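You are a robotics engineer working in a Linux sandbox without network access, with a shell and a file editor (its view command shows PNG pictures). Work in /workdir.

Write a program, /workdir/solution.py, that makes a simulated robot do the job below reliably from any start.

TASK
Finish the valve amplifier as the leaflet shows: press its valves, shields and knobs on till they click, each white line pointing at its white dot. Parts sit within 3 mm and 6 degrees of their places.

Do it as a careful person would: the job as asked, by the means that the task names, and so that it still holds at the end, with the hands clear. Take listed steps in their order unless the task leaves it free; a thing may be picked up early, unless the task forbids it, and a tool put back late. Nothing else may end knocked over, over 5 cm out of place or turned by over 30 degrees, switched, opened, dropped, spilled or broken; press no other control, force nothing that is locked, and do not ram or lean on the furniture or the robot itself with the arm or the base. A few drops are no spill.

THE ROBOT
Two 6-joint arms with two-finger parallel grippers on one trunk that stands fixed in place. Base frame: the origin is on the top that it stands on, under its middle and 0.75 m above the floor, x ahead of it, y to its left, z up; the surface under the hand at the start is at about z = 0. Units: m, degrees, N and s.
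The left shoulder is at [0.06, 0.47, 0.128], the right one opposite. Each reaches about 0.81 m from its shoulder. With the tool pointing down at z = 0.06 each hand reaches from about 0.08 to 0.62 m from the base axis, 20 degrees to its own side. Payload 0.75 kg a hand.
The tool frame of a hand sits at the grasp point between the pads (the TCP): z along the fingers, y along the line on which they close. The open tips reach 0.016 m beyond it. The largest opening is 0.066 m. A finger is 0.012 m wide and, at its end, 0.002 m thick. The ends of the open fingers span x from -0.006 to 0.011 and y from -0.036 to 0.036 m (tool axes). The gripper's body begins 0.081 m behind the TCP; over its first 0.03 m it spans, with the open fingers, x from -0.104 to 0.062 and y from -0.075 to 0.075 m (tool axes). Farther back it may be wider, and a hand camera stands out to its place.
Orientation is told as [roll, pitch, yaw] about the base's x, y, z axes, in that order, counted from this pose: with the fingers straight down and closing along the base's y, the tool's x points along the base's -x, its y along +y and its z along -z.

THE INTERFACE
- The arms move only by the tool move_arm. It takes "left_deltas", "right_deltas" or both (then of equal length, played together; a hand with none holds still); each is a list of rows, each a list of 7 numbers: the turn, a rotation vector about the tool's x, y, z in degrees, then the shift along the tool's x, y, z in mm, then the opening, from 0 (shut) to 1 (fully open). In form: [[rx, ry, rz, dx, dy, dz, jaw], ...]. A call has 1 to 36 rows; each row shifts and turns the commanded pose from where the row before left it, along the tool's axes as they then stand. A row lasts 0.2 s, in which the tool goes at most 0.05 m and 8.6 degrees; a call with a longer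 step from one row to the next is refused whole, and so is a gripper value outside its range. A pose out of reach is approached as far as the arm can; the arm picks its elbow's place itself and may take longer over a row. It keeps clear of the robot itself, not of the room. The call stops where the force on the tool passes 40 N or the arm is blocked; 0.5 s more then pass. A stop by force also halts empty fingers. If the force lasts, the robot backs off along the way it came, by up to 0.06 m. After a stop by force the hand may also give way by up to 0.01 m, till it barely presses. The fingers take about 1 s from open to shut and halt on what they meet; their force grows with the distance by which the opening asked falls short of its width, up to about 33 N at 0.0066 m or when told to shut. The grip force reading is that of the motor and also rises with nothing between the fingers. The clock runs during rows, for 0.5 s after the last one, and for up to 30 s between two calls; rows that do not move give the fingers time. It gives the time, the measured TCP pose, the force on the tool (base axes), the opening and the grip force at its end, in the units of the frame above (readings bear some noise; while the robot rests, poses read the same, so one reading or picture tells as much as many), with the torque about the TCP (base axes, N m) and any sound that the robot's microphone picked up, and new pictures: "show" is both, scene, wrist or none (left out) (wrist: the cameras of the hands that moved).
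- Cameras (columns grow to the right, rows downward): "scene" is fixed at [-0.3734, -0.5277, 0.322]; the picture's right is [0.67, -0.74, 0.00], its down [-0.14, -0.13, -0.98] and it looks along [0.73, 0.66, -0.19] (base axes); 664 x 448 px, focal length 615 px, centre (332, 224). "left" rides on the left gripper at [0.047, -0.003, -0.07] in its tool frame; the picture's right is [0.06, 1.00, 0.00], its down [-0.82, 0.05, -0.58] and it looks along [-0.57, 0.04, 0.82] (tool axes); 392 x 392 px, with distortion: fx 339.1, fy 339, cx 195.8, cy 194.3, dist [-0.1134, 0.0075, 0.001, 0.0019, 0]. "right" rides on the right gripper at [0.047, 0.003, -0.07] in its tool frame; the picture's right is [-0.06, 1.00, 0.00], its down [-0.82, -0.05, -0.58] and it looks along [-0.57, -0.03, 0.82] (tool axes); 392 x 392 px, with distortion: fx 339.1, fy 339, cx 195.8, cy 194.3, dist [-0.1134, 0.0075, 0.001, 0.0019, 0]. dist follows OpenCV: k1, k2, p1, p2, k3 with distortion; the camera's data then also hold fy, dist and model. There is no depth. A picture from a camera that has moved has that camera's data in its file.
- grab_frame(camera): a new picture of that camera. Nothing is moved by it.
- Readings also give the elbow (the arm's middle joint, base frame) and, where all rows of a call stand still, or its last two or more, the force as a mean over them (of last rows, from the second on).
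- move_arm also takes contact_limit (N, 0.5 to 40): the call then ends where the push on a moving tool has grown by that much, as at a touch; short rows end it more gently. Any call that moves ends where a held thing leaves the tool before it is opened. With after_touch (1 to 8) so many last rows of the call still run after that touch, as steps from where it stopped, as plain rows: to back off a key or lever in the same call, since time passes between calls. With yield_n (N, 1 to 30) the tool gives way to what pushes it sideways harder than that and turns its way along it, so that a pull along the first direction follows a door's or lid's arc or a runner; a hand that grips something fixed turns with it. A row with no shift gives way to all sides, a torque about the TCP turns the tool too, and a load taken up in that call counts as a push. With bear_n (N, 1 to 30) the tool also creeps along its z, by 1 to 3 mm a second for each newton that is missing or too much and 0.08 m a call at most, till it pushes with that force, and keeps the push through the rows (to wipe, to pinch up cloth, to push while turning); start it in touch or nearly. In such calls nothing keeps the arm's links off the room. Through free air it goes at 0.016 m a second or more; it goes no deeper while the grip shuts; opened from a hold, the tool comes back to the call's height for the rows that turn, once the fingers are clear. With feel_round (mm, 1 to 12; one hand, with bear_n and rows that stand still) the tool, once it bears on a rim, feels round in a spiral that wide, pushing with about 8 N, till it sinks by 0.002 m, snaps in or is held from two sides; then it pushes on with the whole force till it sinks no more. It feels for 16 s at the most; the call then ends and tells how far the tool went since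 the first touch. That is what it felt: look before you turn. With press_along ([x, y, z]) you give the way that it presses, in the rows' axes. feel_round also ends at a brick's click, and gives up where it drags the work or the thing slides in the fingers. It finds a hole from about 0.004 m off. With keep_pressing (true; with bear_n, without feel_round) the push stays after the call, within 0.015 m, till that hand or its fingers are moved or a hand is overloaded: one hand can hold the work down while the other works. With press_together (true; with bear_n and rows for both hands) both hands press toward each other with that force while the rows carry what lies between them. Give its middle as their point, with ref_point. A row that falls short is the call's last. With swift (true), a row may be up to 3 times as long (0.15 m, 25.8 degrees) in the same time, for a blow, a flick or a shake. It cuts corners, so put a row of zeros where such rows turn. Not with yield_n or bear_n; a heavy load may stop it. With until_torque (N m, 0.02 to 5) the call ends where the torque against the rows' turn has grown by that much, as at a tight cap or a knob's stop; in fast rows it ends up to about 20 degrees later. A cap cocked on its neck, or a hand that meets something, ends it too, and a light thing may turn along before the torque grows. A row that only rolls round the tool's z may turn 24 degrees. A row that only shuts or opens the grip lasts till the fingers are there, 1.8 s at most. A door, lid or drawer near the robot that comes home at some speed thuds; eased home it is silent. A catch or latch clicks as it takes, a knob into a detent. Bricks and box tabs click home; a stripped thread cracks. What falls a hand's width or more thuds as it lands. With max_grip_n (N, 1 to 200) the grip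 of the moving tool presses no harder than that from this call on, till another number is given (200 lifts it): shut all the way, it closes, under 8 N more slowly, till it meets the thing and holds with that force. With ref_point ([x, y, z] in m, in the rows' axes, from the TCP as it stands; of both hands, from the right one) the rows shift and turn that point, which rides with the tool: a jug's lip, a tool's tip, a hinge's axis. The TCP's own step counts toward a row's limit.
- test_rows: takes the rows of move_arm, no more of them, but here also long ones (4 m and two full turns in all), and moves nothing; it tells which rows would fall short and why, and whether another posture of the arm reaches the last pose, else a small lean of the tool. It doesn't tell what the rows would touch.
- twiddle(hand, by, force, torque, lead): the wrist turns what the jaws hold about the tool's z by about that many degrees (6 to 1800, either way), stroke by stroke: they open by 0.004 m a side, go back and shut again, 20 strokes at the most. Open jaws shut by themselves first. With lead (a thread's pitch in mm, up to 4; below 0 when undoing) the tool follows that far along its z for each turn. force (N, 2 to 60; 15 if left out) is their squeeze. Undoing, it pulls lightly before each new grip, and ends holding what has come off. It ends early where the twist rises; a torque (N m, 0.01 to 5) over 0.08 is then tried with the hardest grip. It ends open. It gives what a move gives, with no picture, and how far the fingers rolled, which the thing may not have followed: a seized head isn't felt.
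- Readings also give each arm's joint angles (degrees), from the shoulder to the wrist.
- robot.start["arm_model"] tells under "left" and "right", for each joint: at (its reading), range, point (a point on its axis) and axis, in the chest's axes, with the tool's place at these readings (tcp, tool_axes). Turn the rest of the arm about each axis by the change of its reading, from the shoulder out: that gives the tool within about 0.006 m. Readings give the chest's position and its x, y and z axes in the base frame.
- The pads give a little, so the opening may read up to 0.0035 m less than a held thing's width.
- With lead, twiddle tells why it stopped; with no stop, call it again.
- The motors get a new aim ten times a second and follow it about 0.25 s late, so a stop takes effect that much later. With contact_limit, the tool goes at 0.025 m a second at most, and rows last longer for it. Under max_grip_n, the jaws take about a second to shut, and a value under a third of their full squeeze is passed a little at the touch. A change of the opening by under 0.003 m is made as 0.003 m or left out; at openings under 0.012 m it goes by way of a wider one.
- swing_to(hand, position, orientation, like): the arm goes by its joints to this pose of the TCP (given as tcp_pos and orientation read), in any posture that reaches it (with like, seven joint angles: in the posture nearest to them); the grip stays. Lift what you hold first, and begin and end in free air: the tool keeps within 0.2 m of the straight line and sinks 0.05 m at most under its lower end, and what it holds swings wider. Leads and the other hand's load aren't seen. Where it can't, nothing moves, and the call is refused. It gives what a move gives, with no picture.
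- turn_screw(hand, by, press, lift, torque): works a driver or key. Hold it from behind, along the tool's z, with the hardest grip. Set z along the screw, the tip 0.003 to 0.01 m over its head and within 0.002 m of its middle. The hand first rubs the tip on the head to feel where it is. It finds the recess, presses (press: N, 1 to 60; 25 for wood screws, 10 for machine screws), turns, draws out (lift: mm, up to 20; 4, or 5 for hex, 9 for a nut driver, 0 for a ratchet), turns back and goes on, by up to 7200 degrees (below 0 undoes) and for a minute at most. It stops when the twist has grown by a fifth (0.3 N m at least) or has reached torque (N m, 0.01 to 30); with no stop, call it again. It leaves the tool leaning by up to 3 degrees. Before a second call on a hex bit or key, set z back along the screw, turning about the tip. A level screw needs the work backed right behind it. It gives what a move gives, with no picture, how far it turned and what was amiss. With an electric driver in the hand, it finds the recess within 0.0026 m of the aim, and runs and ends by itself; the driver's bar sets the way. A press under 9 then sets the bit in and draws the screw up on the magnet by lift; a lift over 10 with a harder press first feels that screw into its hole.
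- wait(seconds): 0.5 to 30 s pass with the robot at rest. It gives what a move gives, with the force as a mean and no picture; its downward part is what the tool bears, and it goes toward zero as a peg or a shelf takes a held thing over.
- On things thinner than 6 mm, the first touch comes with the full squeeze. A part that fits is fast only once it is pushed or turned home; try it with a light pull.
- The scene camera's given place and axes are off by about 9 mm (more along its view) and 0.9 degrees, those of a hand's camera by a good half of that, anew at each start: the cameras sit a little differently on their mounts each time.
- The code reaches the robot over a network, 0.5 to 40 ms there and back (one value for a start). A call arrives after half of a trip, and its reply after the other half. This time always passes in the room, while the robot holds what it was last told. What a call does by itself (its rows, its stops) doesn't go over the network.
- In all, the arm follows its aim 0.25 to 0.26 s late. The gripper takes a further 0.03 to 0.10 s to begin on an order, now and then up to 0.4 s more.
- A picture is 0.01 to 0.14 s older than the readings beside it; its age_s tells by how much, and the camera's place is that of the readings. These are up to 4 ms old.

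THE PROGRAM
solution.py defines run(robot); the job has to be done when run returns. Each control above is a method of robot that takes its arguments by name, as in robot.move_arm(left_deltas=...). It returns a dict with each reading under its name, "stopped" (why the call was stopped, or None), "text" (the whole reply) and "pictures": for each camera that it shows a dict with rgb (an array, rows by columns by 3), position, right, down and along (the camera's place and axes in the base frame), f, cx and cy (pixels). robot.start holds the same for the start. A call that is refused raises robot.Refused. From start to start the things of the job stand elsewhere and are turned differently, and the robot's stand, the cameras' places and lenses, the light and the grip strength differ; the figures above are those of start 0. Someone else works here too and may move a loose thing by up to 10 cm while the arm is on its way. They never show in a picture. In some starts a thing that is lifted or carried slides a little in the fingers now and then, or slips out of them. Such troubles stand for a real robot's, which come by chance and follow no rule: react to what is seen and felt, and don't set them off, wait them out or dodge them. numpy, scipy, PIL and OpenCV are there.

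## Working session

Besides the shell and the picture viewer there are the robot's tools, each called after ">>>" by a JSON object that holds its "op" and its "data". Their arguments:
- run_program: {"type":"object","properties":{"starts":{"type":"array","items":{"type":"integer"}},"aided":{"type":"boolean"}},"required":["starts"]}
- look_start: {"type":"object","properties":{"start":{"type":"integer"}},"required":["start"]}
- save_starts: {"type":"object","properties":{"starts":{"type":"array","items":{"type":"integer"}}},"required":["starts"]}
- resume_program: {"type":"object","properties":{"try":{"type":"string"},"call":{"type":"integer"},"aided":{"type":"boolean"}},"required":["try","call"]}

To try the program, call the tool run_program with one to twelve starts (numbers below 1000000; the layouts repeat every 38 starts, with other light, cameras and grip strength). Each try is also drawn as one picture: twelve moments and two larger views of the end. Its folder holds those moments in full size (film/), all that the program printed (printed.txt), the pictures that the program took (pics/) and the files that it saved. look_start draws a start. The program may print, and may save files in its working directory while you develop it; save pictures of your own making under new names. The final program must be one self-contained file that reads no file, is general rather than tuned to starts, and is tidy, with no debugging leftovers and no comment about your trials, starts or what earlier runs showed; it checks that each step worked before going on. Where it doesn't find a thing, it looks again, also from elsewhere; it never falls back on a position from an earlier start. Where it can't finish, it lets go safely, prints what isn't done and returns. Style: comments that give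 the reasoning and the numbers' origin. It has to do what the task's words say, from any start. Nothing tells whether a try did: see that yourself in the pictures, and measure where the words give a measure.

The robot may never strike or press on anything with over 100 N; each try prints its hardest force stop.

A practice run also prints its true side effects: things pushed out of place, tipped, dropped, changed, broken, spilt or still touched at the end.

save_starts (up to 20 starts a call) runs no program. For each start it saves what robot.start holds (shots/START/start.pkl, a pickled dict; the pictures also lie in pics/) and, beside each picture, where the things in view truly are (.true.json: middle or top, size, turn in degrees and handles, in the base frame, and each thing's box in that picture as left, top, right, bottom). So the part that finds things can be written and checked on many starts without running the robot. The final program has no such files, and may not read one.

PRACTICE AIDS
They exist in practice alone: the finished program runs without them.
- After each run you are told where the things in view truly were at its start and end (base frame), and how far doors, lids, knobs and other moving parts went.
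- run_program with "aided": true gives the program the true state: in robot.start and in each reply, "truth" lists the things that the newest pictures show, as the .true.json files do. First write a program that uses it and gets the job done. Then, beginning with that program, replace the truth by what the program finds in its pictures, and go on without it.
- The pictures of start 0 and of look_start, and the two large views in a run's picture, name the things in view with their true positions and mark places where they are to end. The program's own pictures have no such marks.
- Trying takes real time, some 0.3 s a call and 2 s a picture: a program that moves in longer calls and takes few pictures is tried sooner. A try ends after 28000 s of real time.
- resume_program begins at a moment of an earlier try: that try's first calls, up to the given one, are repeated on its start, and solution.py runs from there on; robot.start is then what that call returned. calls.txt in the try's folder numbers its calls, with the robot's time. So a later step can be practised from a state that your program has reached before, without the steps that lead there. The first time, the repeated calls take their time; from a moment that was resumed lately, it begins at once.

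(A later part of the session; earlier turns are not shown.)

```bash
cd /workdir; cat src/d_find.py
```

```text
# --------------------------------------------------------------------------- finding things by their outlines

FLAT_SIZE, FLAT_FOCAL = 432, 340.0
RED, BLACK, GLINT = range(3)


def ramp(x, low, high):
    return np.clip((x - low) / (high - low), 0, 1)


def blur(image, pixels):
    return cv2.GaussianBlur(np.float32(image), (0, 0), pixels)


def slopes(image):
    return [cv2.Scharr(image, -1, *order, scale=1 / 32) for order in ((1, 0), (0, 1))]


def packed(*layers):
    """Maps are kept as whole thousandths, which halves the memory that they take."""
    return (np.dstack(layers) * 1000).astype(np.int16)


def unpacked(values):
    return values * np.float32(0.001)


class Evidence:
    """What a view says of outlines, in a picture without distortion. `edges` holds their direction at twice
    its angle, with a strength relative to the surroundings so that light and shade count alike. `cues` holds
    how red, black and glinting it is, and `depth` how far off a known thing bars the sight."""

    def __init__(self, view, screens):
        self.view, self.camera = view, view.camera
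        rays = square(FLAT_SIZE, 1 / FLAT_FOCAL) + UP
        uv = view.project(rays, Pose()).astype(np.float32)
        picture = np.log(cv2.remap(view.rgb, uv, None, cv2.INTER_CUBIC, borderMode=cv2.BORDER_REPLICATE) + np.float32(20))
        smooth = blur(picture, 0.7)
        gx, gy = slopes(smooth)
        (gxx, gxy), (_, gyy) = slopes(gx), slopes(gy)
        # With the curvature added, a thin line answers in its middle, as a step does.
        xx, yy, xy = gx * gx + gxx * gxx + gxy * gxy, gy * gy + gyy * gyy + gxy * gxy, gx * gy + gxy * (gxx + gyy)
        power, lines = (xx + yy).mean(-1), np.dstack([(xx - yy).mean(-1), 2 * xy.mean(-1)])
        # Slopes under 0.015 a pixel are grain.
        self.edges = packed(lines / (0.5 * power + blur(power, 3) + 0.015 ** 2)[..., None])

        depth = np.full((FLAT_SIZE // 3,) * 2, 9.0)
        for screen in screens:
            depth = np.minimum(depth, screen.depth(self.camera.p, rays[1::3, 1::3] @ self.camera.R.T))
        depth = cv2.resize(depth, (FLAT_SIZE,) * 2, interpolation=cv2.INTER_NEAREST) * view.inside(uv, 3)
        for sign in (1, -1):
            corners = np.array([[(x, sign * (view.width / 2 + y), z) for x in (least, most) for y in (inner, outer)]
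                                for z, least, most, inner, outer in FINGER[2:]])
            for piece in zip(corners, corners[1:]):
                hull = cv2.convexHull(self.pixels(view.tool @ np.vstack(piece)).astype(np.int32))
                cv2.fillConvexPoly(depth, hull, 0)
                cv2.polylines(depth, [hull], True, 0, 8)
        self.depth = packed(depth)

        # Pins, mica and the chrome cap glint: they have strong edges in more than one direction.
        glint = np.sqrt(np.maximum(blur(power, 4) - np.linalg.norm(blur(lines, 4), axis=-1), 0) / 2)
        light = smooth.max(-1)
        self.cues = packed(ramp(smooth[..., 0] - smooth[..., 1], 0.35, 0.7),
                           ramp(np.percentile(light[depth > 0], 70) - light, 0.3, 0.8), ramp(glint, 0.025, 0.065))
        # Green and blue tell white from the red base as well as from the black one.
        self.white = packed(picture[..., 1:].mean(-1))[..., 0]

    def pixels(self, points):
        P = self.camera.local(points)
        return P[..., :2] / np.maximum(P[..., 2:], 1e-3) * FLAT_FOCAL + (FLAT_SIZE - 1) / 2

    def at(self, layers, points):
        return unpacked(sample(layers, self.pixels(points)))

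    def shows(self, points, depth=None):
        free = self.at((self.depth if depth is None else depth)[..., 0], points)
        return free > np.abs(self.camera.local(points)[..., 2] - 3 * MM)

    def uncovered(self, others):
        """Where in the picture there is none of the other parts."""
        free = np.ones(self.white.shape, np.uint8)
        for part in others:
            if self.camera.local(part.pose.p)[2] > part.kind.length:
                cv2.fillConvexPoly(free, cv2.convexHull(self.pixels(part.pose @ part.kind.skin).astype(np.int32)), 0)
        return cv2.erode(free, None)[..., None]

    def widened(self, pixels, others, with_cues=True):
        """Edges with depth, and cues. They are spread out, for poses that are still some pixels off, and lack
        what other parts account for."""
        free = self.uncovered(others)
        edges = self.edges * free
        if pixels > 0.5:
            edges = blur(edges, pixels) * np.float32(np.hypot(1, pixels / 1.1))
            edges /= np.maximum(unpacked(cv2.magnitude(*cv2.split(edges))), 1)[..., None]
        cues = blur(self.cues * free, max(pixels, 1)).astype(np.int16) if with_cues else None
        return np.dstack([edges.astype(np.int16), self.depth]), cues


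def pieces(corners, length=4.5):
    """Cuts a line through corners (mm) into pieces of about a length."""
    corners = np.asarray(corners, float)
    runs = [along(a, b, 2 + int(np.linalg.norm(b - a) / length)) for a, b in zip(corners, corners[1:])]
    return np.vstack([np.stack([run[:-1], run[1:]], 1) for run in runs])


def ring(x, y, z, radius):
    angles = np.linspace(0, 2 * np.pi, 1 + 2 * max(4, int(0.7 * radius)))
    return pieces(np.c_[x + radius * np.cos(angles), y + radius * np.sin(angles), z + 0 * angles], 99)


def oblong(x, y, z):
    return pieces([(-x, -y, z), (x, -y, z), (x, y, z), (-x, y, z), (-x, -y, z)], 6)


class Shape:
    """An outline that can be laid over pictures. Its pose is a middle and a direction: for the things that
    lie flat on the table that of their x axis. `strength` is how well each piece shows as a rule."""

    free, spots = np.array([1, 1, 0]), ()

    def __init__(self, lines, strength=0.7):
        self.lines, self.strength = lines * MM, np.full(len(lines), strength, np.float32)
        self.lever = np.linalg.norm(self.lines, axis=-1).mean()
        # The pieces' weights for each 5 degrees of the eye's elevation.
        self.weights = np.tile(self.strength, (37, 1))

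    def frames(self, directions, to_eye):
        up = np.broadcast_to(UP, directions.shape)
        return np.stack([directions, np.cross(up, directions), up], -1)

    def score(self, camera, maps, middles, directions, stride):
        """For each pose: the length of outline, in pixels, that a view bears out less half of what it should,
        and the length that it can see. Rough poses are tried with every few pieces, and more leniently."""
        to_eye = unit(camera.p - middles)
        frames = self.frames(directions, to_eye)
        elevation = np.arcsin(np.sum(frames[..., 2] * to_eye, -1).clip(-1, 1)) / DEG
        placed = np.concatenate([camera.R.T @ frames, camera.local(middles)[..., None]], -1).astype(np.float32)

        def project(points):
            x, y, z = placed.transpose(1, 0, 2) @ np.c_[points, np.ones(len(points))].T.astype(np.float32)
            z = np.maximum(z, 10 * MM)
            return x / z * FLAT_FOCAL + (FLAT_SIZE - 1) / 2, y / z * FLAT_FOCAL + (FLAT_SIZE - 1) / 2, z

        def read(layers, u, v):
            return [unpacked(layer) for layer in cv2.split(cv2.remap(layers, u, v, cv2.INTER_LINEAR))]

        (u0, v0, z), (u1, v1, _) = project(self.lines[::stride, 0]), project(self.lines[::stride, 1])
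        du, dv = u1 - u0, v1 - v0
        straight, slanted, depth = read(maps[0], (u0 + u1) / 2, (v0 + v1) / 2)
        length = np.sqrt(du * du + dv * dv) + 1e-6
        edge = np.maximum((straight * (dv * dv - du * du) - 2 * slanted * du * dv) / (length * length), -0.3)
        weight = self.weights[np.round(elevation / 5).astype(int) + 18, ::stride] * length * (depth > z - 5 * MM)
        gain = stride * np.sum(weight * (edge - self.strength[::stride] / (1 + stride)), 1)
        seen = stride * weight.sum(1)
        if len(self.spots):
            cue, worth, steepest = self.spots[:, 3:].T
            u, v, z = project(self.spots[:, :3])
            weight = worth * MM * FLAT_FOCAL / z * (read(maps[0], u, v)[2] > z - 5 * MM) * (elevation[:, None] < steepest)
            gain += np.sum(weight * (np.choose(cue.astype(int), read(maps[1], u, v)) - 0.55), 1)
            seen += weight.sum(1)
        return gain, seen


class Kind(Shape):
    """A kind of part: a solid of revolution, given in mm from its foot. Its direction is that of its axis, and
    its outline's x faces the eye.
    body: cylinders (from height, to height, radius) that the hand has to respect
    holds: where it may be pinched (from height, to height, cost)
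    opaque: frusta (height, radius, height, radius) that hide what lies behind them
    flanks: frusta with a strength
    rims: (height, radius, strength)
    grain: (from height, to height, radius, strength) where shading and highlights run along the axis
    spots: (x, y, height, cue, worth in mm of outline, greatest elevation from which it shows)
    line: the white line's ends (radius, height, radius, height) and its width"""

    free = np.ones(3)

    def __init__(self, name, wanted, body, holds, opaque, flanks, rims, grain, spots=(), line=None):
        length = body[-1][1]
        self.name, self.wanted, self.holds = name, wanted, holds
        self.length, self.radius = length * MM, max(radius for _, _, radius in body) * MM
        self.body = np.array(body) - [length / 2, length / 2, 0]
        self.skin = np.vstack([ring(0, 0, h, r)[:, 0] for low, high, r in self.body
                               for h in np.linspace(low, high, 2 + int((high - low) / 10))]) * MM
        groups = [(pieces([(0, sign * r0, h0), (0, sign * r1, h1)]), strength)
                  for h0, r0, h1, r1, strength in flanks for sign in (1, -1)]
        groups += [(ring(0, 0, h, r), strength) for h, r, strength in rims]
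        low, high, radius, strength = grain
        groups += [(pieces(radius * heading(angle * DEG) + np.outer([low, high], UP), 9), strength)
                   for angle in (-42, -13, 13, 42)]
        lines = np.vstack([group for group, _ in groups])
        super().__init__(lines - UP * length / 2, [strength for group, strength in groups for _ in group])
        self.spots = np.array([(x * MM, y * MM, (h - length / 2) * MM, *rest) for x, y, h, *rest in spots])
        if line:
            r0, h0, r1, h1, width = np.array(line) * MM
            self.line, self.line_width = along(EX * r0 + UP * h0, EX * r1 + UP * h1, 10) - UP * self.length / 2, width
            self.line_faces = UP if h0 == h1 else EX
        _, slope, rise = unit(lines[:, 1] - lines[:, 0]).T
        for weights, elevation in zip(self.weights, np.arange(-90, 91, 5) * DEG):
            sight = np.array([np.cos(elevation), 0, np.sin(elevation)])
            x, y, z = np.moveaxis(lines[:, :1] + np.arange(1, length)[:, None] * sight, -1, 0)
            for h0, r0, h1, r1 in opaque:
                inside = (z > h0 + 0.5) & (z < h1 - 0.5) & (np.hypot(x, y) < np.interp(z, (h0, h1), (r0, r1)) - 0.7)
                weights[inside.any(1)] = 0
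            # A cone's flank is its outline only when seen from the side, and the same goes for the grain.
            weights[(rise > 0.1) & (np.abs(slope * sight[2]) > 0.3)] = 0
            weights[(rise > 0.1) & (lines[:, 0, 0] * abs(sight[2]) > 0.75 * lines[:, 0, 0])] = 0

    def frames(self, directions, to_eye):
        across = unit(np.cross(directions, to_eye))
        return np.stack([np.cross(across, directions), across, directions], -1)


def valve(name, length, base, mica, colour, worth):
    """From the foot up: spigot and pins, the base, glass with two mica discs, and a chrome cap."""
    socle, cone = (13, 14.9, base, 14.9), (length - 9.6, 12.5, length, 3.9)
    return Kind(name, 2,
                body=[(0, 13, 4), (13, base, 14.7), (base, length - 8, 13.8), (length - 8, length - 4, 8.5),
                      (length - 4, length, 4)],
                holds=[(base + 5, length - 14, 0), (16, base - 3, 0.5), (4, 9, 6)],
                opaque=[(0, 4, 13, 4), socle, (mica, 5, length - 20, 5), (length - 16, 11.5, *cone[:2]), cone],
                flanks=[(*socle, 0.8), (2, 9.4, 11, 9.4, 0.5), (2, 3.5, 11, 3.5, 0.5),
                        (base + 2, 14.1, length - 10, 14.1, 0.4), (*cone, 0.3)],
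                rims=[(13.5, 14.7, 0.65), (base, 14.9, 0.5), (mica, 12.2, 0.75), (length - 21, 12.1, 0.4),
                      (length - 16.3, 12.6, 0.45), (*cone[:2], 0.4), (*cone[2:], 0.35)],
                grain=(mica + 3, length - 23, 14, 0.36),
                spots=[(0, 0, length - 13, GLINT, 25, 91), (0, 0, 7, GLINT, 25, 30), (0, 0, mica - 2, GLINT, 12, 50)]
                + [(x, y, (13 + base) / 2, colour, worth, 68) for x, y in ((14, 0), (11, -9), (11, 9))],
                line=(15, 16, 15, base - 3, 3.1))


# All measures below were taken from hand camera pictures of the things in known places.
SHORT, TALL = VALVES = valve("short valve", 69, 30.3, 38.4, RED, 18), valve("tall valve", 95, 33.3, 42, BLACK, 3)
SHIELD = Kind("shield", 2, body=[(0, 76, 18.2)], holds=[(20, 64, 0)], opaque=[(0, 18, 76, 18)],
              flanks=[(2, 18, 74, 18, 0.85)], rims=[(0.3, 18.1, 0.7), (76, 16.9, 0.7), (76, 8.7, 0.7)],
              grain=(6, 70, 18, 0.36))
KNOB = Kind("knob", 3, body=[(0, 2.6, 11.7), (2.6, 18, 10.3)], holds=[(8, 12, 0)],
            opaque=[(0, 11.8, 2.6, 11.8), (0, 10.3, 17.5, 10.3)],
            flanks=[(0, 11.9, 2.6, 11.9, 0.7), (4, 10.4, 17, 10.4, 0.8)],
            rims=[(0.3, 11.9, 0.7), (17.8, 10.1, 0.6)], grain=(5.5, 15, 10.3, 0.36),
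            spots=[(0, 0, 9, BLACK, 12, 91), (0, -6, 9, BLACK, 10, 91), (0, 6, 9, BLACK, 10, 91)],
            line=(1.5, 18, 9, 18, 2.6))

FOAM_TOP = 23.5 * MM
HOLES = np.array([(x, y) for x in (-31, 31) for y in (-35, 35)]) * MM
VALVE_BOARD = Shape(np.vstack([oblong(56, 65.5, 23), oblong(62.5, 72.5, 8)] + [ring(*hole / MM, 23, 5.5) for hole in HOLES]))
KNOB_BOARD = Shape(oblong(65, 80, 8))
# The leaflet's edge and the frames of its pictures, as (across, up the sheet); it leans back by 30 degrees.
LEAFLET = Shape(np.vstack([pieces([(u, w / 2 - 98, w * 0.866) for u, w in line], 14) for line in (
    [(-210, 7), (210, 7), (210, 305), (-210, 305), (-210, 7)], [(-201, 145), (201, 145)],
    [(-201, 13), (201, 13), (201, 275), (-201, 275), (-201, 13)], [(-100.5, 13), (-100.5, 275)])]), 0.5)


def total_score(shape, evidences, maps, middles, directions, stride=1):
    gain, seen = np.zeros((2, len(middles)))
    for evidence, picture in zip(evidences, maps):
        x, y, z = evidence.camera.local(middles).T
        near = np.flatnonzero(np.maximum(np.abs(x), np.abs(y)) < 0.6 * z + 1.5 * shape.lever)
        for chunk in np.array_split(near, len(near) // 700 + 1) if len(near) else []:
            more = shape.score(evidence.camera, picture, middles[chunk], directions[chunk], stride)
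            gain[chunk] += more[0]
            seen[chunk] += more[1]
    return gain, seen


def distinct(gain, middles, directions, lever, apart, count):
    """The indices of the best poses that are not the same pose over again."""
    keys, kept = np.c_[middles, directions * lever], []
    left = np.argsort(-gain)[:200 * count]
    while len(left) and len(kept) < count:
        kept.append(left[0])
        left = left[np.sum((keys[left] - keys[left[0]]) ** 2, axis=1) > apart ** 2]
    return kept


def fit(shape, evidences, middles, directions, doubt, rng, count, others=()):
    """Climbs from rough poses, each within `doubt` of the truth if it is the right one, by random steps on
    ever sharper edges, and drops the poorer ones on the way. Gives (gain, seen, middle, direction), best first."""
    while True:
        maps = [e.widened(0.55 * doubt * FLAT_FOCAL / max(e.camera.p[2] - middles[0, 2], 0.15), others, len(shape.spots))
                for e in evidences]
        stride = 3 if doubt > 3 * MM else 2 if doubt > 1.5 * MM else 1
        gain, seen = total_score(shape, evidences, maps, middles, directions, stride)
        kept = distinct(gain, middles, directions, shape.lever, 1.5 * doubt + 2 * MM, count)
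        middles, directions, each = middles[kept], directions[kept], np.arange(len(kept))
        if doubt < 0.2 * MM:
            return list(zip(gain[kept], seen[kept], middles, directions))
        tries = int(np.clip(1000 / len(kept), 16, 120))
        for size in doubt * np.array([0.6, 0.45, 0.3]):
            steps = rng.normal(0, size, (2, len(kept), tries, 3)) * shape.free
            steps[:, :, 0] = 0
            moved, turned = middles[:, None] + steps[0], unit(directions[:, None] + steps[1] / shape.lever)
            gain, _ = total_score(shape, evidences, maps, moved.reshape(-1, 3), turned.reshape(-1, 3), stride)
            best = gain.reshape(len(kept), tries).argmax(1)
            middles, directions = moved[each, best], turned[each, best]
        doubt, count, maps = doubt / 2, max(count // 2, min(count, 4)), None


def find_flat(shape, evidences, low, high, yaws, rng):
    """The pose of a thing that lies flat somewhere between two corners, or None."""
    count = int(np.prod(np.subtract(high, low)) * np.ptp(yaws) * shape.lever / (7 * MM) ** 3)
    middles = np.c_[rng.uniform(low, high, (count, 2)), np.zeros(count)]
    gain, seen, middle, direction = fit(shape, evidences, middles, heading(rng.uniform(*yaws, count)), 6 * MM, rng, 60)[0]
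    return Pose(axes_from(UP, direction), middle) if gain > 0.07 * max(seen, 500) else None


class Part:
    """A loose or fitted part. Its pose lies at its middle, z along its axis and, once `lined`, x toward its
    white line. `quality` tells how well the pictures bear that out."""

    def __init__(self, kind, middle, axis):
        self.kind, self.pose = kind, Pose(axes_from(axis, EX), middle)
        self.lined, self.fitted, self.quality = False, False, 0.0

    def solid(self):
        return Stack(self.pose, self.kind.body)

    def upright(self):
        return self.pose.R[2, 2] > np.cos(12 * DEG)

    def rests(self, scene):
        """Whether it touches something without being inside it. A spigot may be in a hole."""
        gaps = room(scene.solids(self), self.pose @ self.kind.skin, 10 * MM)
        return gaps.min() < 4 * MM and gaps[np.hypot(*self.kind.skin[:, :2].T) > 5 * MM].min() > -5 * MM


def resting_poses(kind, evidences, scene, low, high, rng):
    """Random poses in which a part might lie, stand or lean between two corners, whose heights are those
    of the ground. Its first spot is put only where the views agree on that spot's cue."""
    ahead = kind.spots[0, 2] if len(kind.spots) else 0
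    least, most = np.add(low, UP * 6 * MM), np.add(high, UP * (kind.length / 2 + ahead + 5 * MM))
    places = rng.uniform(least, most, (int(np.prod(most - least) / (4.5 * MM) ** 3), 3))
    if len(kind.spots):
        cue, shown = np.zeros((2, len(places)))
        for evidence in evidences:
            layer = (evidence.cues * evidence.uncovered(scene.parts))[..., int(kind.spots[0, 3])]
            shows = evidence.shows(places)
            cue += shows * evidence.at(blur(layer, 3), places)
            shown += shows
        places = places[np.argsort((0.5 - cue) / (shown + 1))[:3000]]
    places = places[room(scene.solids(), places) > 0.5 * kind.radius]
    count = 150000 if len(kind.spots) else 300000
    mode = rng.choice(3, count, p=[0.5, 0.1, 0.4])
    rise = np.choose(mode, [rng.normal(0, 0.06, count), rng.choice([1, 1, -1], count), rng.uniform(-0.4, 1, count)])
    level = np.sqrt(1 - rise ** 2)
    directions = heading(rng.uniform(0, 2 * np.pi, count)) * level[:, None] + rise[:, None] * UP
    middles = rng.choice(places, count) + rng.normal(0, 1.5 * MM, (count, 3)) - ahead * directions
    lowest = middles[:, 2] - np.abs(rise) * kind.length / 2 - level * kind.radius
    kept = (lowest > low[2] - 8 * MM) & (lowest < high[2] + 5 * MM)
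    return middles[kept], directions[kept]


def find_parts(kinds, evidences, scene, low, high, rng):
    """Adds missing parts to the scene, the surest first, since each then accounts for what it covers."""
    while set(kinds) & set(scene.missing()):
        known, pool = len(scene.parts), []
        for kind in kinds:
            if kind in scene.missing():
                poses = resting_poses(kind, evidences, scene, low, high, rng)
                pool += [Part(kind, *found[2:]) for found in fit(kind, evidences, *poses, 5 * MM, rng, 400, scene.parts)]
        while True:
            maps = [evidence.widened(0, scene.parts) for evidence in evidences]
            scores = [(*np.ravel(total_score(part.kind, evidences, maps, part.pose.p[None], part.pose.R[None, :, 2])), part)
                      for part in pool if part.kind in scene.missing() and part.rests(scene)]
            gain, seen, part = max(scores, key=lambda score: score[0], default=(0, 1, None))
            if gain < max(40, 0.04 * seen):
                break
            part.quality = gain / seen
            scene.parts.append(part)
        if len(scene.parts) == known:
            break


def aligned(kind, pose, evidence, reach, others=()):
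    """The pose shifted across the line of sight so that it suits one view best, and how well it then does."""
    for step, pixels in ((reach / 8, 1), (reach / 40, 0)):
        middles = pose.p + square(17, step).reshape(-1, 3) @ axes_from(pose.p - evidence.camera.p, EX).T
        directions = np.tile(pose.R[:, 2], (len(middles), 1))
        gain, seen = total_score(kind, [evidence], [evidence.widened(pixels, others)], middles, directions)
        best = np.argmax(gain - np.linalg.norm(middles - pose.p, axis=1) / MM)
        pose = Pose(pose.R, middles[best])
    return pose, gain[best] / (seen[best] + 30)


def line_contrast(kind, pose, evidence, angles, offset=0.0, others=()):
    """For the white line turned to each angle about the pose's z: how well a view shows both of its edges,
    and the share of it that is in sight."""
    axes = pose.R @ turns(UP, angles)
    middles, across = pose.p + np.einsum("aij,kj->aki", axes, kind.line + EY * offset), axes[:, None, :, 1]
    sight = unit(evidence.camera.p - middles)
    shows = evidence.shows(middles, evidence.depth * evidence.uncovered(others))
    shows &= np.sum(sight * (axes @ kind.line_faces)[:, None], -1) > 0.12
    shows &= np.abs(np.sum(sight * across, -1)) < 0.8
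    blurred = 1.2 * evidence.view.pixel_size(pose.p)
    steps = [evidence.at(evidence.white, middles + side * across * (kind.line_width / 2 - blurred))
             - evidence.at(evidence.white, middles + side * across * (kind.line_width / 2 + blurred)) for side in (1, -1)]
    contrast = np.sqrt(np.sqrt(np.maximum(steps[0], 0) * np.maximum(steps[1], 0)))
    return (contrast * shows).sum(1) / np.maximum(shows.sum(1), 3), shows.mean(1)


def summit(angles, values):
    """The middle of the highest peak."""
    offsets = wrapped(angles - angles[values.argmax()])
    weights = np.maximum(values - 0.8 * values.max(), 1e-9) * (np.abs(offsets) < 15 * DEG)
    return angles[values.argmax()] + weights @ offsets / weights.sum()


def find_line(kind, pose, evidences, others):
    """Looks all round a part for its white line, which unlike a highlight stays put from view to view.
    Gives the line's angle about the pose's z, and by how much it outdoes anything else."""
    angles, total, views = np.arange(360) * DEG, 0, 0
    for evidence in evidences:
        contrast, share = line_contrast(kind, aligned(kind, pose, evidence, 1.5 * MM, others)[0], evidence, angles, 0, others)
        total, views = total + contrast * np.minimum(2 * share, 1), views + np.minimum(2 * share, 1)
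    clarity = total / (views + 0.5)
    return summit(angles, clarity), clarity.max() - np.roll(clarity, -clarity.argmax())[25:-25].max()


def line_turn(kind, pose, evidence):
    """By how much a part's line is turned from the pose's x in one close view, and how well it shows.
    A knob's line tells that by its own direction, wherever its middle may be."""
    angles = np.arange(-22, 22.1, 0.5) * DEG
    offsets = np.arange(-2, 2.1, 0.1) * MM if kind is KNOB else [0]
    contrast = np.max([line_contrast(kind, pose, evidence, angles, offset)[0] for offset in offsets], 0)
    return summit(angles, contrast ** 4), contrast.max()


def refit(part, evidences, others, rng):
    """Fits a part anew, either way round, and looks for its line. True if the views leave no doubt."""
    kind = part.kind

    def near(middle, axis, spread):
        middles = middle + rng.normal(0, spread, (2000, 3))
        directions = unit(axis + rng.normal(0, 2 * spread / kind.lever, (2000, 3)))
        return fit(kind, evidences, middles, directions, 3 * MM, rng, 24, others)[0]

    first = near(part.pose.p, part.pose.R[:, 2], 4 * MM)
    (gain, seen, middle, axis), (second, *_) = sorted([first, near(first[2], -first[3], 2 * MM)], key=lambda found: -found[0])
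    # What nearly stands does stand: at a slant it would fall.
    part.pose, part.quality = Pose(axes_from(UP if axis[2] > np.cos(6 * DEG) else axis, EX), middle), gain / (seen + 100)
    part.margin, part.line = gain - second, None  # DEV
    if kind is SHIELD or not part.upright():
        return gain - second > 40
    angle, clarity = find_line(kind, part.pose, evidences, others)
    part.line = angle, clarity  # DEV
    part.pose, part.lined = part.pose @ Pose(turn(UP * angle)), clarity > 0.2
    return part.lined
```

```bash
cd /workdir; cat src/e_plan.py
```

```text
# --------------------------------------------------------------------------- how to hold a part and where to put it

ROLLS = np.arange(0, 360, 15) * DEG
PAD_MIDDLE = 2 * MM
MOVE_COST = 3.0


def grip_poses(grips):
    """The tool's pose in the part's frame for grips (height on the axis that is pinched, how far beyond the
    TCP that is, the tool's angle from the axis, its roll about the axis, the fingers' gap before they shut)."""
    height, beyond, pitch, roll, _ = np.moveaxis(grips, -1, 0)
    R = turns(UP, roll) @ turns(EY, pitch + np.pi)
    return Pose(R, height[..., None] * UP - PAD_MIDDLE * R[..., 0] - beyond[..., None] * R[..., 2])


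def grip_width(kind, grips):
    return 2 * MM * kind.body[np.minimum(np.searchsorted(kind.body[:, 1], grips[..., 0] / MM), len(kind.body) - 1), 2]


def grip_opening(kind, grips):
    return grip_width(kind, grips) + 2 * grips[..., 4]


def hand_points(tools, openings):
    """The centres of the hand's balls for an array of tool poses and openings, and their radii."""
    shut, spread = hand_balls(0), hand_balls(1) - hand_balls(0)
    local = shut[:, :3] + openings[..., None, None] * spread[:, :3]
    return local @ np.swapaxes(tools.R, -1, -2) + tools.p[..., None, :], shut[:, 3]


def holding_cost(kind, grips):
    """How poor grips are in themselves: infinite where the hand would be in the part's way."""
    height, beyond, pitch, _, gap = np.moveaxis(grips, -1, 0)
    points, radii = hand_points(grip_poses(grips), grip_width(kind, grips))
    free = (Stack(Pose(), kind.body).distance(points) - radii * 1.15).min(-1) > -1.8 * MM
    low, high, price = np.transpose(kind.holds) * [[MM], [MM], [1]]
    held = height[..., None] + kind.length / 2
    cost = np.where((held >= low - 1e-6) & (held <= high + 1e-6), price, np.inf).min(-1)
    # Near the tips the pads are narrow, and a part that lies across them is held by little.
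    cost = cost + np.sin(pitch) ** 2 * (np.maximum(beyond - 4 * MM, 0) / (5 * MM)) ** 2 + cramped(gap)
    return np.where(free & (beyond > -6 * MM) & (beyond < 13 * MM) & (gap < 10 * MM), cost, np.inf)


def cramped(clearance):
    return (np.maximum(5 * MM - clearance, 0) / (2.5 * MM)) ** 2


def way_out(tools):
    """The way up that doesn't take the fingers toward what lies between them."""
    closing = tools.R[..., 1]
    return unit(UP - closing[..., 2:] * closing)


def reach_cost(arm, tools, rise):
    """How awkward an array of tool poses are for an arm to get into and to rise out of."""
    q, high = arm.solve(tools), arm.solve(tools.shifted(way_out(tools) * rise))
    spare = np.minimum(range_left(q), range_left(high))
    tilt = np.arccos(-tools.R[..., 2, 2].clip(-1, 1))
    # A stretched arm is imprecise, and so is one that works at the end of a joint's range.
    cost = (tilt / (38 * DEG)) ** 2 + (np.maximum(47 * DEG - q[..., 2], 0) / (9 * DEG)) ** 2
    cost += (np.maximum(9 * DEG - spare, 0) / (6 * DEG)) ** 2
    cost += (np.maximum(np.abs(q[..., 3]) - 90 * DEG, 0) / (30 * DEG)) ** 2
    return np.where((spare > 2 * DEG) & (tilt < 70 * DEG) & (np.abs(q - high).max(-1) < 40 * DEG), cost, np.inf)


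def hand_room(solids, tools, openings):
    """The room that the hand has in a list of poses, and a little way out of them."""
    points, radii = hand_points(tools, openings)
    points, body = np.stack([points, points + way_out(tools)[:, None] * 22 * MM]), radii > 0
    return np.minimum(room(solids, points[..., ~body, :], 5 * MM).min(axis=(0, 2)),
                      (room(solids, points[..., body, :], 40 * MM) - radii[body]).min(axis=(0, 2)))


class Place:
    """Somewhere to take a part from or to put it. `entry` is how far it has to be lowered after it first
    meets something; `onward` is, for each roll about its axis, the cost of what would be left to do."""

    def __init__(self, pose, entry=0.0, final=False):
        self.pose, self.entry, self.final = pose, entry, final
        self.onward = np.zeros(len(ROLLS))

    def rolled(self):
        return self.pose @ Pose(turns(UP, ROLLS), np.zeros((len(ROLLS), 3)))

    def costs(self, arms, solids, tools, openings):
        """The cost of an array of tool poses for each arm, and the room that they have."""
        cost = np.array([reach_cost(arm, tools, self.entry + 25 * MM) for arm in arms])
        usable = cost.min(0) < np.inf
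        clearance = np.full(usable.shape, -np.inf)
        if usable.any():
            clearance[usable] = hand_room(solids, tools[usable], np.broadcast_to(openings, usable.shape)[usable])
        return cost * (1.3 if self.final else 1) + cramped(clearance), clearance


Plan = namedtuple("Plan", "cost room part arm grip place")


def grip_grid(kind):
    """A kind's usable grips, by rolls and all else, and what each costs in itself."""
    heights = [h for low, high, _ in kind.holds for h in np.linspace(low, high, 1 + int((high - low) / 11))]
    grips = np.array([(h * MM - kind.length / 2, beyond * MM, pitch * DEG, 0, 4 * MM) for h in heights
                      for beyond in (2, 9) for pitch in range(-130, 131, 10)])
    cost = holding_cost(kind, grips)
    return grips[cost < np.inf] + ROLLS[:, None, None] * np.eye(5)[3], cost[cost < np.inf]


def plan_move(arms, solids, part, goal, stops, rng):
    """The first move of the cheapest way to bring a part to its goal, if need be with stops where it is put
    down and taken anew, or by the other hand."""
    kind, here = part.kind, Place(part.pose, 25 * MM)
    grips, holding = grip_grid(kind)
    tools, openings = grip_poses(grips), grip_opening(kind, grips)

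    def table(place):
        """Costs by the part's roll at the place, by arm, and by grip."""
        cost = place.costs(arms, solids, place.pose @ tools, openings)[0]
        return np.array([np.roll(cost, -k, axis=1) for k in range(len(ROLLS))])

    def unseen(grips, place):
        """In the last move the hand's camera should face a valve's white line."""
        aside, over = np.abs(wrapped(grips[..., 3] - np.pi)) / (30 * DEG), np.maximum(grips[..., 2], 0) / (7 * DEG)
        return (place.final and kind in VALVES) * np.minimum(aside ** 2 + over ** 2, 8)

    places = [goal] + stops
    tables = [table(place) + unseen(grips, place) for place in places]
    for stop in stops:
        stop.onward = np.full(len(ROLLS), np.inf)
    for _ in range(3):
        ahead = np.min([(costs + place.onward[:, None, None, None]).min(0) for place, costs in zip(places, tables)], 0)
        for stop, costs in zip(stops, tables[1:]):
            stop.onward = (costs + ahead + holding).min(axis=(1, 2, 3)) + MOVE_COST

    # Only a part that stands upright keeps its roll when the fingers shut.
    direct = kind is SHIELD or (part.lined and part.upright())
    first, options = table(here)[0] + holding, []
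    for place, costs in list(zip(places, tables))[0 if direct else 1:]:
        total = first + costs + place.onward[:, None, None, None]
        for side, arm in enumerate(arms):
            roll, *index = np.unravel_index(total[:, side].argmin(), total[:, side].shape)
            options.append((total[:, side].min(), len(options), arm, grips[tuple(index)], place, roll))

    def polished(cost, _, arm, grip, place, roll):
        """Tight spots lie between the grid's steps."""
        for size in (1, 1, 0.7, 0.5, 0.3):
            tried = grip + rng.normal(0, size, (120, 5)) * [3 * MM, 3 * MM, 6 * DEG, 7 * DEG, 1.5 * MM]
            tried[0] = grip
            held, opened = grip_poses(tried), grip_opening(kind, tried)
            taking, room_here = here.costs([arm], solids, part.pose @ held, opened)
            putting, room_there = place.costs([arm], solids, place.rolled()[roll] @ held, opened)
            total = taking[0] + putting[0] + holding_cost(kind, tried) + unseen(tried, place) + place.onward[roll]
            best = total.argmin()
            grip = tried[best]
        return Plan(total[best], min(room_here[best], room_there[best], grip[4]), part, arm, grip, place)

    plans = [polished(*option) for option in sorted(options)[:4] if option[0] < np.inf]
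    return min(plans, key=lambda plan: plan.cost, default=Plan(np.inf, -np.inf, part, None, None, None))


def goal_place(amp, kind, index):
    """A valve's base sits on its socket, a shield on the deck, a knob 1.3 mm above it."""
    if kind is KNOB:
        xy, foot, line, entry = SHAFTS[index], DECK + 1.3 * MM, SHAFT_DOT, 12.5 * MM
    elif kind is SHIELD:
        xy, foot, line, entry = SOCKETS[index], DECK - 0.7 * MM, EX, 70 * MM
    else:
        xy, foot, line, entry = SOCKETS[index], SOCKET_TOP - 13 * MM, SOCKET_DOT, 13 * MM
    goal = Place(amp @ Pose(axes_from(UP, line), np.r_[xy, foot + kind.length / 2]), entry, final=True)
    if kind is not SHIELD:
        goal.onward[1:] = np.inf
    return goal


def free_holes(scene, part):
    """A valve can stand only in a hole of its board."""
    if not scene.valve_board:
        return []
    others = [other.solid() for other in scene.parts if other is not part]
    poses = [scene.valve_board @ Pose(p=np.r_[hole, FOAM_TOP - 13 * MM + part.kind.length / 2]) for hole in HOLES]
    return [Place(pose, 13 * MM) for pose in poses if room(others, pose @ part.kind.skin).min() > 4 * MM]


def level_places(scene, part, standing, bare, rng, count=7):
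    """Free places where a part can stand, on the table or the knobs' board, or lie on the table."""
    kind, solids, places = part.kind, scene.solids(part), []
    for _ in range(400):
        axis = UP if standing else heading(rng.uniform(0, 7))
        floor = rng.choice([0, 8 * MM]) if standing else 0
        middle = np.r_[rng.uniform([0.14, -0.33], [0.46, 0.33]) + scene.amp.p[:2] * [0, 1], floor]
        # All round it the ground is level and nothing stands near.
        around = middle + heading(ROLLS) * (kind.radius + 8 * MM)
        around = np.vstack([around + (axis - axis * UP) * kind.length * end for end in (-0.5, 0, 0.5)])
        level = np.abs(room(solids, around + UP * 12 * MM) - 12 * MM).max() < 0.5 * MM
        if level and (floor or bare(around)):
            places.append(Place(Pose(axes_from(axis, EX), middle + UP * (kind.length / 2 if standing else kind.radius))))
        if len(places) == count:
            break
    return places
```

```bash
cd /workdir; cat src/f_job.py
```

```text
# --------------------------------------------------------------------------- the job

# The leaflet's steps. Of the two shields the inner one goes first, while it has room on one side.
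STEPS = [(SHORT, 0), (SHORT, 1), (TALL, 2), (TALL, 3), (SHIELD, 1), (SHIELD, 0), (KNOB, 0), (KNOB, 1), (KNOB, 2)]
MOVES_FOR_A_PART = 10
# A spigot or a shaft finds its hole from 1.5 mm off, so tries 2 mm apart leave no gap.
SEARCH = [0 * EX] + [heading(k * 60 * DEG) * 2 * MM for k in (0, 2, 4, 1, 3, 5)] + [
    heading(k * 30 * DEG) * 3.8 * MM for k in range(12)]
# Push fits go home under 30 N at most; at 40 N the robot stops by itself.
PRESS_FORCES = (16, 21, 26, 30, 33, 36)
# The quality of a fit is about 0.25 where a part is, and under 0.05 where there is none.
LIKELY, CERTAIN = 0.07, 0.13


class Setback(Exception):
    """A step didn't work."""


class Missing(Setback):
    """Something is no longer where it was."""


class Job:
    def __init__(self, robot):
        self.driver = Driver(robot)
        self.arms = list(self.driver.arms.values())
        self.scene = Scene(self.arms)
        self.rng = np.random.default_rng(0)
        self.overview, self.to_do = [], list(STEPS)
        # The arm at work, the part in its hand and that part's pose in the tool frame.
        self.arm, self.part, self.held = self.arms[0], None, None

    # ------------------------------------------------------------------ moving

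    def obstacles(self, arm):
        other, = (other for other in self.arms if other is not arm)
        return self.scene.solids(self.part) + arm_solids(other, self.driver.joints(other))

    def balls(self, arm):
        if self.part is None:
            return hand_balls(arm.opening)
        skin = self.held @ self.part.kind.skin[::3]
        return hand_balls(arm.opening, np.c_[skin, np.zeros(len(skin))])

    def go(self, arm, q):
        """Moves through free air; False if it didn't get there."""
        route = find_route(self.obstacles(arm), arm, self.driver.joints(arm), q, self.balls(arm), self.rng)
        return bool(route) and self.driver.follow(arm, route)

    def use(self, arm):
        """The arms take turns, so the other one gets out of the way."""
        if arm is not self.arm:
            self.go(self.arm, PARKED)
            self.arm = arm

    def use_nearer(self, point):
        self.use(min(self.arms, key=lambda arm: np.linalg.norm(arm.shoulder - point) - 0.05 * (arm is self.arm)))

    def slide(self, tool):
        """Moves in a straight line. Gives how far the tool has come to rest from its goal."""
        start = self.driver.tool(self.arm)
        count = int(start.gap(tool)[0] / (12 * MM)) + 1
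        self.driver.follow(self.arm, [self.arm.solve(start.toward(tool, (k + 1) / count)) for k in range(count)])
        return self.driver.tool(self.arm).p - tool.p

    def sink(self, tool, slack):
        """Moves down to a pose. Friction may hold the arm back once; if it stays behind twice, it has met
        something. Gives how far it stays behind."""
        behind = self.slide(tool) @ way_out(tool)
        return behind if behind < slack else self.slide(tool) @ way_out(tool)

    def clear_of(self, tool, least):
        """The lowest pose on the way out of a tool pose in which the hand is in free air."""
        solids, balls, best = self.obstacles(self.arm), self.balls(self.arm), (-np.inf, tool)
        for rise in least + np.arange(0, 90, 10) * MM:
            pose = tool.shifted(way_out(tool) * rise)
            q = self.arm.reach(pose, DEG)
            if q is None:
                break
            best = max(best, (min(arm_room(solids, self.arm, q, balls), 14 * MM), pose), key=lambda option: option[0])
        return best[1]

    def approach(self, tool, least):
        if not self.go(self.arm, self.arm.solve(self.clear_of(tool, least))):
            raise Setback("there is no way there")

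    def withdraw(self, least=20 * MM):
        self.slide(self.clear_of(self.driver.tool(self.arm), least))

    # ------------------------------------------------------------------ looking

    def evidences(self, views):
        return [Evidence(view, self.scene.boxes()) for view in views]

    def others(self, part):
        return [other for other in self.scene.parts if other is not part]

    def view_of(self, target, distances, slants, merit):
        """Takes a picture from the best viewpoint that the arm can get to, if there is any."""
        arm = self.arm
        options = viewpoints(self.obstacles(arm), arm, self.driver.joints(arm), target, distances, slants, merit, self.rng)
        for _, q in zip(range(6), options):
            if self.go(arm, q):
                return self.driver.look(arm)
        return None

    def views_of(self, target, count, distances=(0.28, 0.34)):
        """Pictures from above and from sides as different as may be."""
        views = []

        def novelty(directions, _):
            sides = [unit(view.camera.p - target) for view in views]
            return np.min([np.linalg.norm(directions - side, axis=1) for side in sides], 0) if views else 4 * directions[:, 2]

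        for _ in range(count):
            views += filter(None, [self.view_of(target, distances, (0, 35), novelty)])
        return views

    def find_amp(self, places):
        """Looks down on one place after another."""
        for x, y in places:
            if not self.part:
                self.use_nearer([x, y, 0])
            for view in self.views_of(np.array([x, y, DECK]), 1):
                amp = search_amp(view)
                if amp:
                    return flat_pose(*amp.p[:2], yaw_of(amp))
        raise Missing("the amplifier is not to be seen")

    def calibrate_arms(self):
        """Each arm looks at the amplifier from postures as different as may be."""
        amp = self.find_amp([(0.3, 0.05), (0.3, 0.2), (0.3, -0.1), (0.38, 0.1), (0.22, 0), (0.3, -0.25), (0.3, 0.35)] * 2)
        sightings = []
        for arm in sorted(self.arms, key=lambda arm: arm is not self.arm):
            self.use(arm)
            tried = []

            def novelty(directions, postures):
                changes = [np.linalg.norm((postures - q) * [2, 2, 1.5, 1, 1.3, 0.6], axis=1) for q in tried]
                return (np.min(changes, 0) if tried else directions[:, 2]) - (postures[:, 2] < 30 * DEG)

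            for _ in range(16):
                view = self.view_of(amp @ np.array([0, -30 * MM, DECK]), (0.17, 0.3), (0, 38), novelty)
                if not view:
                    continue
                tried.append(view.q)
                seen, marks, _ = track_amp(view, amp, 20 * MM)
                if len(marks) < 12:
                    seen, marks, _ = track_amp(view, search_amp(view) or amp, 3 * MM)
                if len(marks) >= 12:
                    sightings.append((view, view.camera.inv() @ seen))
                    amp, misses = calibrate(self.arms, amp, sightings)
                    if sum(view.arm is arm and miss < 1.5 * MM for (view, _), miss in zip(sightings, misses)) >= 9:
                        break
        self.scene.amp = amp

    def survey(self):
        """Finds the boards, the leaflet and the parts that are still loose. The valves belong on the left,
        the other parts on the right."""
        scene, rng, y, views = self.scene, self.rng, self.scene.amp.p[1], {}
        for arm in sorted(self.arms, key=lambda arm: arm is not self.arm):
            self.use(arm)
            views[arm.side] = [view for x, out in ((0.2, 0.17), (0.4, 0.17), (0.42, 0.35), (0.2, 0.35))
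                               for view in self.views_of(np.array([x, y + np.sign(arm.shoulder[1]) * out, 20 * MM]), 4)]
        left, right = views["left"], views["right"]
        self.overview = left + right
        scene.leaflet = scene.leaflet or find_flat(LEAFLET, self.evidences(left[4:8] + right[4:8]),
                                                   (0.48, y - 0.22), (0.68, y + 0.22), (-2, -1.15), rng)
        scene.valve_board = scene.knob_board = None
        scene.valve_board = find_flat(VALVE_BOARD, self.evidences(left[:8]), (0.12, y + 0.1), (0.48, y + 0.4), (0, np.pi), rng)
        scene.knob_board = find_flat(KNOB_BOARD, self.evidences(right[:8]), (0.12, y - 0.4), (0.48, y - 0.1), (0, np.pi), rng)
        scene.parts = [part for part in scene.parts if part.fitted]
        scene.fence()
        self.gather(VALVES, left, (0.08, y + 0.05, 0), (0.54, y + 0.45, 8 * MM))
        self.gather((SHIELD, KNOB), right, (0.08, y - 0.42, 0), (0.54, y - 0.05, 8 * MM))
        for kind in scene.missing():
            self.search(kind, np.array([0.3, y + (0.18 if kind in VALVES else -0.18), 0]))

    def gather(self, kinds, views, low, high):
        """Adds what the views show of missing parts; faint ones have to pass a closer look."""
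        known = len(self.scene.parts)
        if set(kinds) & set(self.scene.missing()):
            find_parts(kinds, self.evidences(views), self.scene, low, high, self.rng)
        self.scene.fence()
        for part in self.scene.parts[known:]:
            if part.quality < CERTAIN:
                self.examine(part)

    def search(self, kind, near):
        """Looks closely at one patch of the table after another for a part that the survey didn't show.
        It may also have fallen on the foam or the amplifier."""
        patches = [np.array([x, self.scene.amp.p[1] + y, 0]) for x in (0.17, 0.31, 0.45) for y in np.arange(-3, 4) * 0.15]
        for patch in sorted(patches, key=lambda patch: np.linalg.norm(patch - near)):
            if kind in self.scene.missing():
                self.use_nearer(patch)
                views = self.views_of(patch + UP * 30 * MM, 6, (0.21, 0.27))
                self.gather([kind], views, patch - [0.11, 0.11, 0], patch + [0.11, 0.11, DECK])

    def bare(self, points):
        """Whether the table at these points has its usual colour in most views, so that nothing lies there."""
        votes = np.zeros((2, len(points)))
        for view in self.overview:
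            uv = view.project(points)
            tint = np.log(sample(view.rgb, uv) + 20.0) - np.log(np.median(view.rgb[::8, ::8], (0, 1)) + 20)
            plain = np.linalg.norm(tint - tint.mean(-1, keepdims=True), axis=-1) < 0.25
            votes += view.inside(uv) * np.array([plain, ~plain])
        return np.all(votes[0] > votes[1])

    def examine(self, part):
        """Close views tell just how a part lies, which end is its top and where its white line is.
        If they don't show it, it is struck from the scene."""
        others = self.others(part)
        screens = self.scene.boxes() + [other.solid() for other in others]
        axis, start = part.pose.R[:, 2], self.rng.uniform(0, 7)
        if part.upright():
            wishes = [heading(start + k * 90 * DEG) + UP for k in (0, 1, 2, 3, 0.5, 1.5, 2.5, 3.5)]
        else:
            ends, across = unit(axis - axis * UP), unit(np.cross(axis, UP))
            wishes = [ends + UP * 0.6, across + UP * 2, -ends + UP * 0.6, -across + UP * 2] * 2
        self.use_nearer(part.pose.p)
        evidences, part.quality = [], 0
        for count, wish in enumerate(wishes, 1):
            def merit(directions, _):
                sight = room(screens, part.pose.p + np.arange(20, 140, 10)[:, None, None] * MM * directions, 8 * MM)
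                return 3 * directions @ unit(wish) + 100 * np.minimum(sight.min(0) - 8 * MM, 0)

            evidences += self.evidences(filter(None, [self.view_of(part.pose.p, (0.15, 0.22), (10, 62), merit)]))
            if count >= 4 and len(evidences) >= 2:
                if refit(part, evidences, others, self.rng) and part.quality > CERTAIN or part.quality < LIKELY / 2:
                    break
        if part.quality < LIKELY or not part.rests(self.scene):
            self.scene.parts.remove(part)
        return part in self.scene.parts

    # ------------------------------------------------------------------ handling

    def take(self, part, grip):
        driver, arm, kind, pose = self.driver, self.arm, part.kind, part.pose
        tool = pose @ grip_poses(grip)
        driver.set_opening(arm, grip_opening(kind, grip))
        self.approach(tool, 25 * MM)
        quality = aligned(kind, pose, *self.evidences([driver.look(arm)]), 1.5 * MM, self.others(part))[1]
        self.note("pre", quality)
        if quality < LIKELY:
            if not self.examine(part):
                raise Missing(f"a {kind.name} is not where it was")
            if part.pose.gap(pose)[0] > 2 * MM:
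                raise Setback(f"a {kind.name} has been moved")
            self.use(arm)
            self.approach(tool, 25 * MM)
        height = (driver.tool(arm).p - tool.p) @ way_out(tool)
        driver.settle(arm, tool.shifted(way_out(tool) * height), 1 * MM, 2)
        for height in (20 * MM, 10 * MM, 2 * MM):
            if self.sink(tool.shifted(way_out(tool) * height), 3 * MM) > 3 * MM:
                raise Setback(f"the fingers met something beside a {kind.name}")
        driver.settle(arm, tool, 0.8 * MM, 3)
        driver.set_opening(arm, 0)
        if abs(driver.width(arm) + 1.5 * MM - grip_width(kind, grip)) > 4 * MM:
            driver.set_opening(arm, grip_opening(kind, grip))
            raise Setback(f"the fingers missed a {kind.name}")
        # The pads draw the part into their middle.
        held = driver.tool(arm).inv() @ pose
        self.part, self.held = part, Pose(axes_from(held.R[:, 2] * [1, 0, 1], held.R[:, 0]), held.p * [1, 0, 1])
        self.withdraw(25 * MM)

    def check_hold(self):
        if self.driver.width(self.arm) < 4 * MM:
            part, self.part = self.part, None
            self.scene.parts.remove(part)
            raise Missing(f"a {part.kind.name} has slipped out")

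    def straighten(self, pose, entered):
        """Turns the part in the hand till its white line points at the dot. Once it has entered, its middle is
        that of the socket, which the same picture shows."""
        for _ in range(4):
            view = self.driver.look(self.arm)
            self.check_hold()
            at = view.tool @ self.held
            if entered:
                at.p[:2] = (track_amp(view, self.scene.amp, 1 * MM)[0] @ self.scene.amp.local(pose.p))[:2]
            angle, contrast = line_turn(self.part.kind, at, Evidence(view, []))
            self.note("line", view, angle, contrast)
            if contrast > 0.25:
                self.held = self.held @ Pose(turn(UP * angle))
            miss = wrapped(yaw_of(pose) - yaw_of(view.tool @ self.held))
            if abs(miss) < (1.2 if entered else 4) * DEG:
                return
            self.slide((view.tool @ self.held).nudged(np.r_[UP * miss, 0, 0, 0]) @ self.held.inv())

    def lower(self, pose, entry):
        """Lowers the part into or onto something, to just short of its seat. Where it stays behind it has met
        a rim, and is tried anew a little to one side."""
        def tool(height, offset):
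            return pose.shifted(UP * height + offset) @ self.held.inv()

        height = entry + 4 * MM
        for offset in SEARCH:
            self.driver.settle(self.arm, tool(height, offset))
            while True:
                aim = max(height - 9 * MM, 2 * MM)
                height = aim + self.sink(tool(aim, offset), 3 * MM)
                self.note("low", aim, height, offset)
                self.check_hold()
                if height < 5.5 * MM:
                    return
                if height > aim + 3 * MM:
                    break
            height += 3 * MM if height > entry - 2.5 * MM or entry > 20 * MM else entry + 3 * MM - height
            self.slide(tool(height, offset))
        raise Setback(f"a {self.part.kind.name} doesn't go in")

    def lean(self, force):
        """Pushes straight down from where the tool is."""
        arm, q = self.arm, self.driver.joints(self.arm)
        self.driver.play(arm, [q + arm.sag(q) + arm.trim + arm.wind_up(q, np.r_[-UP * force, 0, 0, 0])] * 4)

    def press(self):
        """Pushes ever harder till the part clicks."""
        for force in PRESS_FORCES:
            if "snap" not in self.driver.heard:
                self.lean(force)
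                self.note("press", force)
        return "snap" in self.driver.heard

    def put(self, place, opening):
        driver, arm, part = self.driver, self.arm, self.part
        costs, _ = place.costs([arm], self.scene.solids(part), place.rolled() @ self.held.inv(), opening)
        pose = place.rolled()[np.argmin(costs[0] + place.onward)]
        self.check_hold()
        self.approach(pose @ self.held.inv(), place.entry + 8 * MM)
        self.check_hold()
        self.slide(pose.shifted(UP * (place.entry + 10 * MM)) @ self.held.inv())
        lined = place.final and part.kind is not SHIELD
        if lined:
            self.straighten(pose, False)
        driver.heard = ""
        if place.entry:
            self.lower(pose, place.entry)
        else:
            driver.settle(arm, pose.shifted(UP * 5 * MM) @ self.held.inv())
            self.slide(pose.shifted(UP * -1.5 * MM) @ self.held.inv())
        if lined:
            self.lean(0)
            self.straighten(pose, True)
        if place.final:
            part.fitted = self.press()
            if not part.fitted:
                raise Setback(f"a {part.kind.name} doesn't click")
        self.release(pose, opening)

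    def release(self, pose, opening):
        # Let go under load, the soft arm would jump.
        self.lean(0)
        self.part.pose, self.part.lined, self.part = pose, False, None
        self.driver.set_opening(self.arm, opening)
        self.withdraw()

    def put_back(self):
        """After a setback, the part in the hand goes back to where it was taken from."""
        part, opening = self.part, self.driver.width(self.arm) + 10 * MM
        origin = Place(part.pose, 13 * MM * (part.kind in VALVES and part.upright()))
        origin.onward[1:] = np.inf
        try:
            self.withdraw(25 * MM)
            self.put(origin, opening)
        except Setback:
            if self.part:
                self.slide(self.driver.tool(self.arm).shifted(UP * -3 * MM))
                self.release(self.driver.tool(self.arm) @ self.held, opening)

    # ------------------------------------------------------------------ deciding

    def plan(self, part, goal):
        """Stops are weighed only if the way without them is poor."""
        scene, stops = self.scene, []
        for level in range(3):
            if level == 1:
                stops = free_holes(scene, part) if part.kind in VALVES else level_places(scene, part, True, self.bare, self.rng)
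            elif level == 2:
                stops += level_places(scene, part, False, self.bare, self.rng)
            plan = plan_move(self.arms, scene.solids(part), part, goal, stops, self.rng)
            if plan.cost < 5.5 + level * 4:
                break
        return plan

    def choose(self, kind, goal):
        """The first move toward a goal, for the first part that proves easy to get at."""
        plans = []
        for part in sorted(self.scene.loose(kind), key=lambda part: -part.pose.R[2, 2]):
            if not self.examine(part):
                raise Missing(f"a {kind.name} is not where it was")
            plans.append(self.plan(part, goal))
            self.note("plan", plans[-1])
            if plans[-1].room > 2 * MM:
                break
        return min(plans, key=lambda plan: plan.cost)

    def advance(self, kind, index):
        """Makes one move toward fitting a part. True once it is fitted."""
        if not self.scene.loose(kind):
            raise Missing(f"no {kind.name} is to be seen")
        plan = self.choose(kind, goal_place(self.scene.amp, kind, index))
        if plan.room < -4 * MM:
            raise Setback(f"the hand can't get at a {kind.name}")
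        self.use(plan.arm)
        self.take(plan.part, plan.grip)
        self.put(plan.place, grip_opening(kind, plan.grip))
        self.driver.set_opening(self.arm, FULL_OPENING)
        return plan.part.fitted

    def recover(self, setback):
        print(f"Setback: {setback}.")
        self.note("SETBACK", setback)
        if self.part:
            self.put_back()
        else:
            self.withdraw()
        self.driver.set_opening(self.arm, FULL_OPENING)
        if isinstance(setback, Missing):
            self.survey()

    def fit_part(self, kind, index):
        for _ in range(MOVES_FOR_A_PART):
            try:
                if self.advance(kind, index):
                    return True
            except Setback as setback:
                self.recover(setback)
        return False

    def note(self, *things):  # DEV
        pass  # DEV

    def work(self):
        for arm in self.arms:
            self.go(arm, PARKED)
        self.calibrate_arms()
        self.survey()
        while self.to_do and self.fit_part(*self.to_do[0]):
            self.to_do.pop(0)
        self.go(self.arm, PARKED)


def run(robot):
    Job(robot).work()
```

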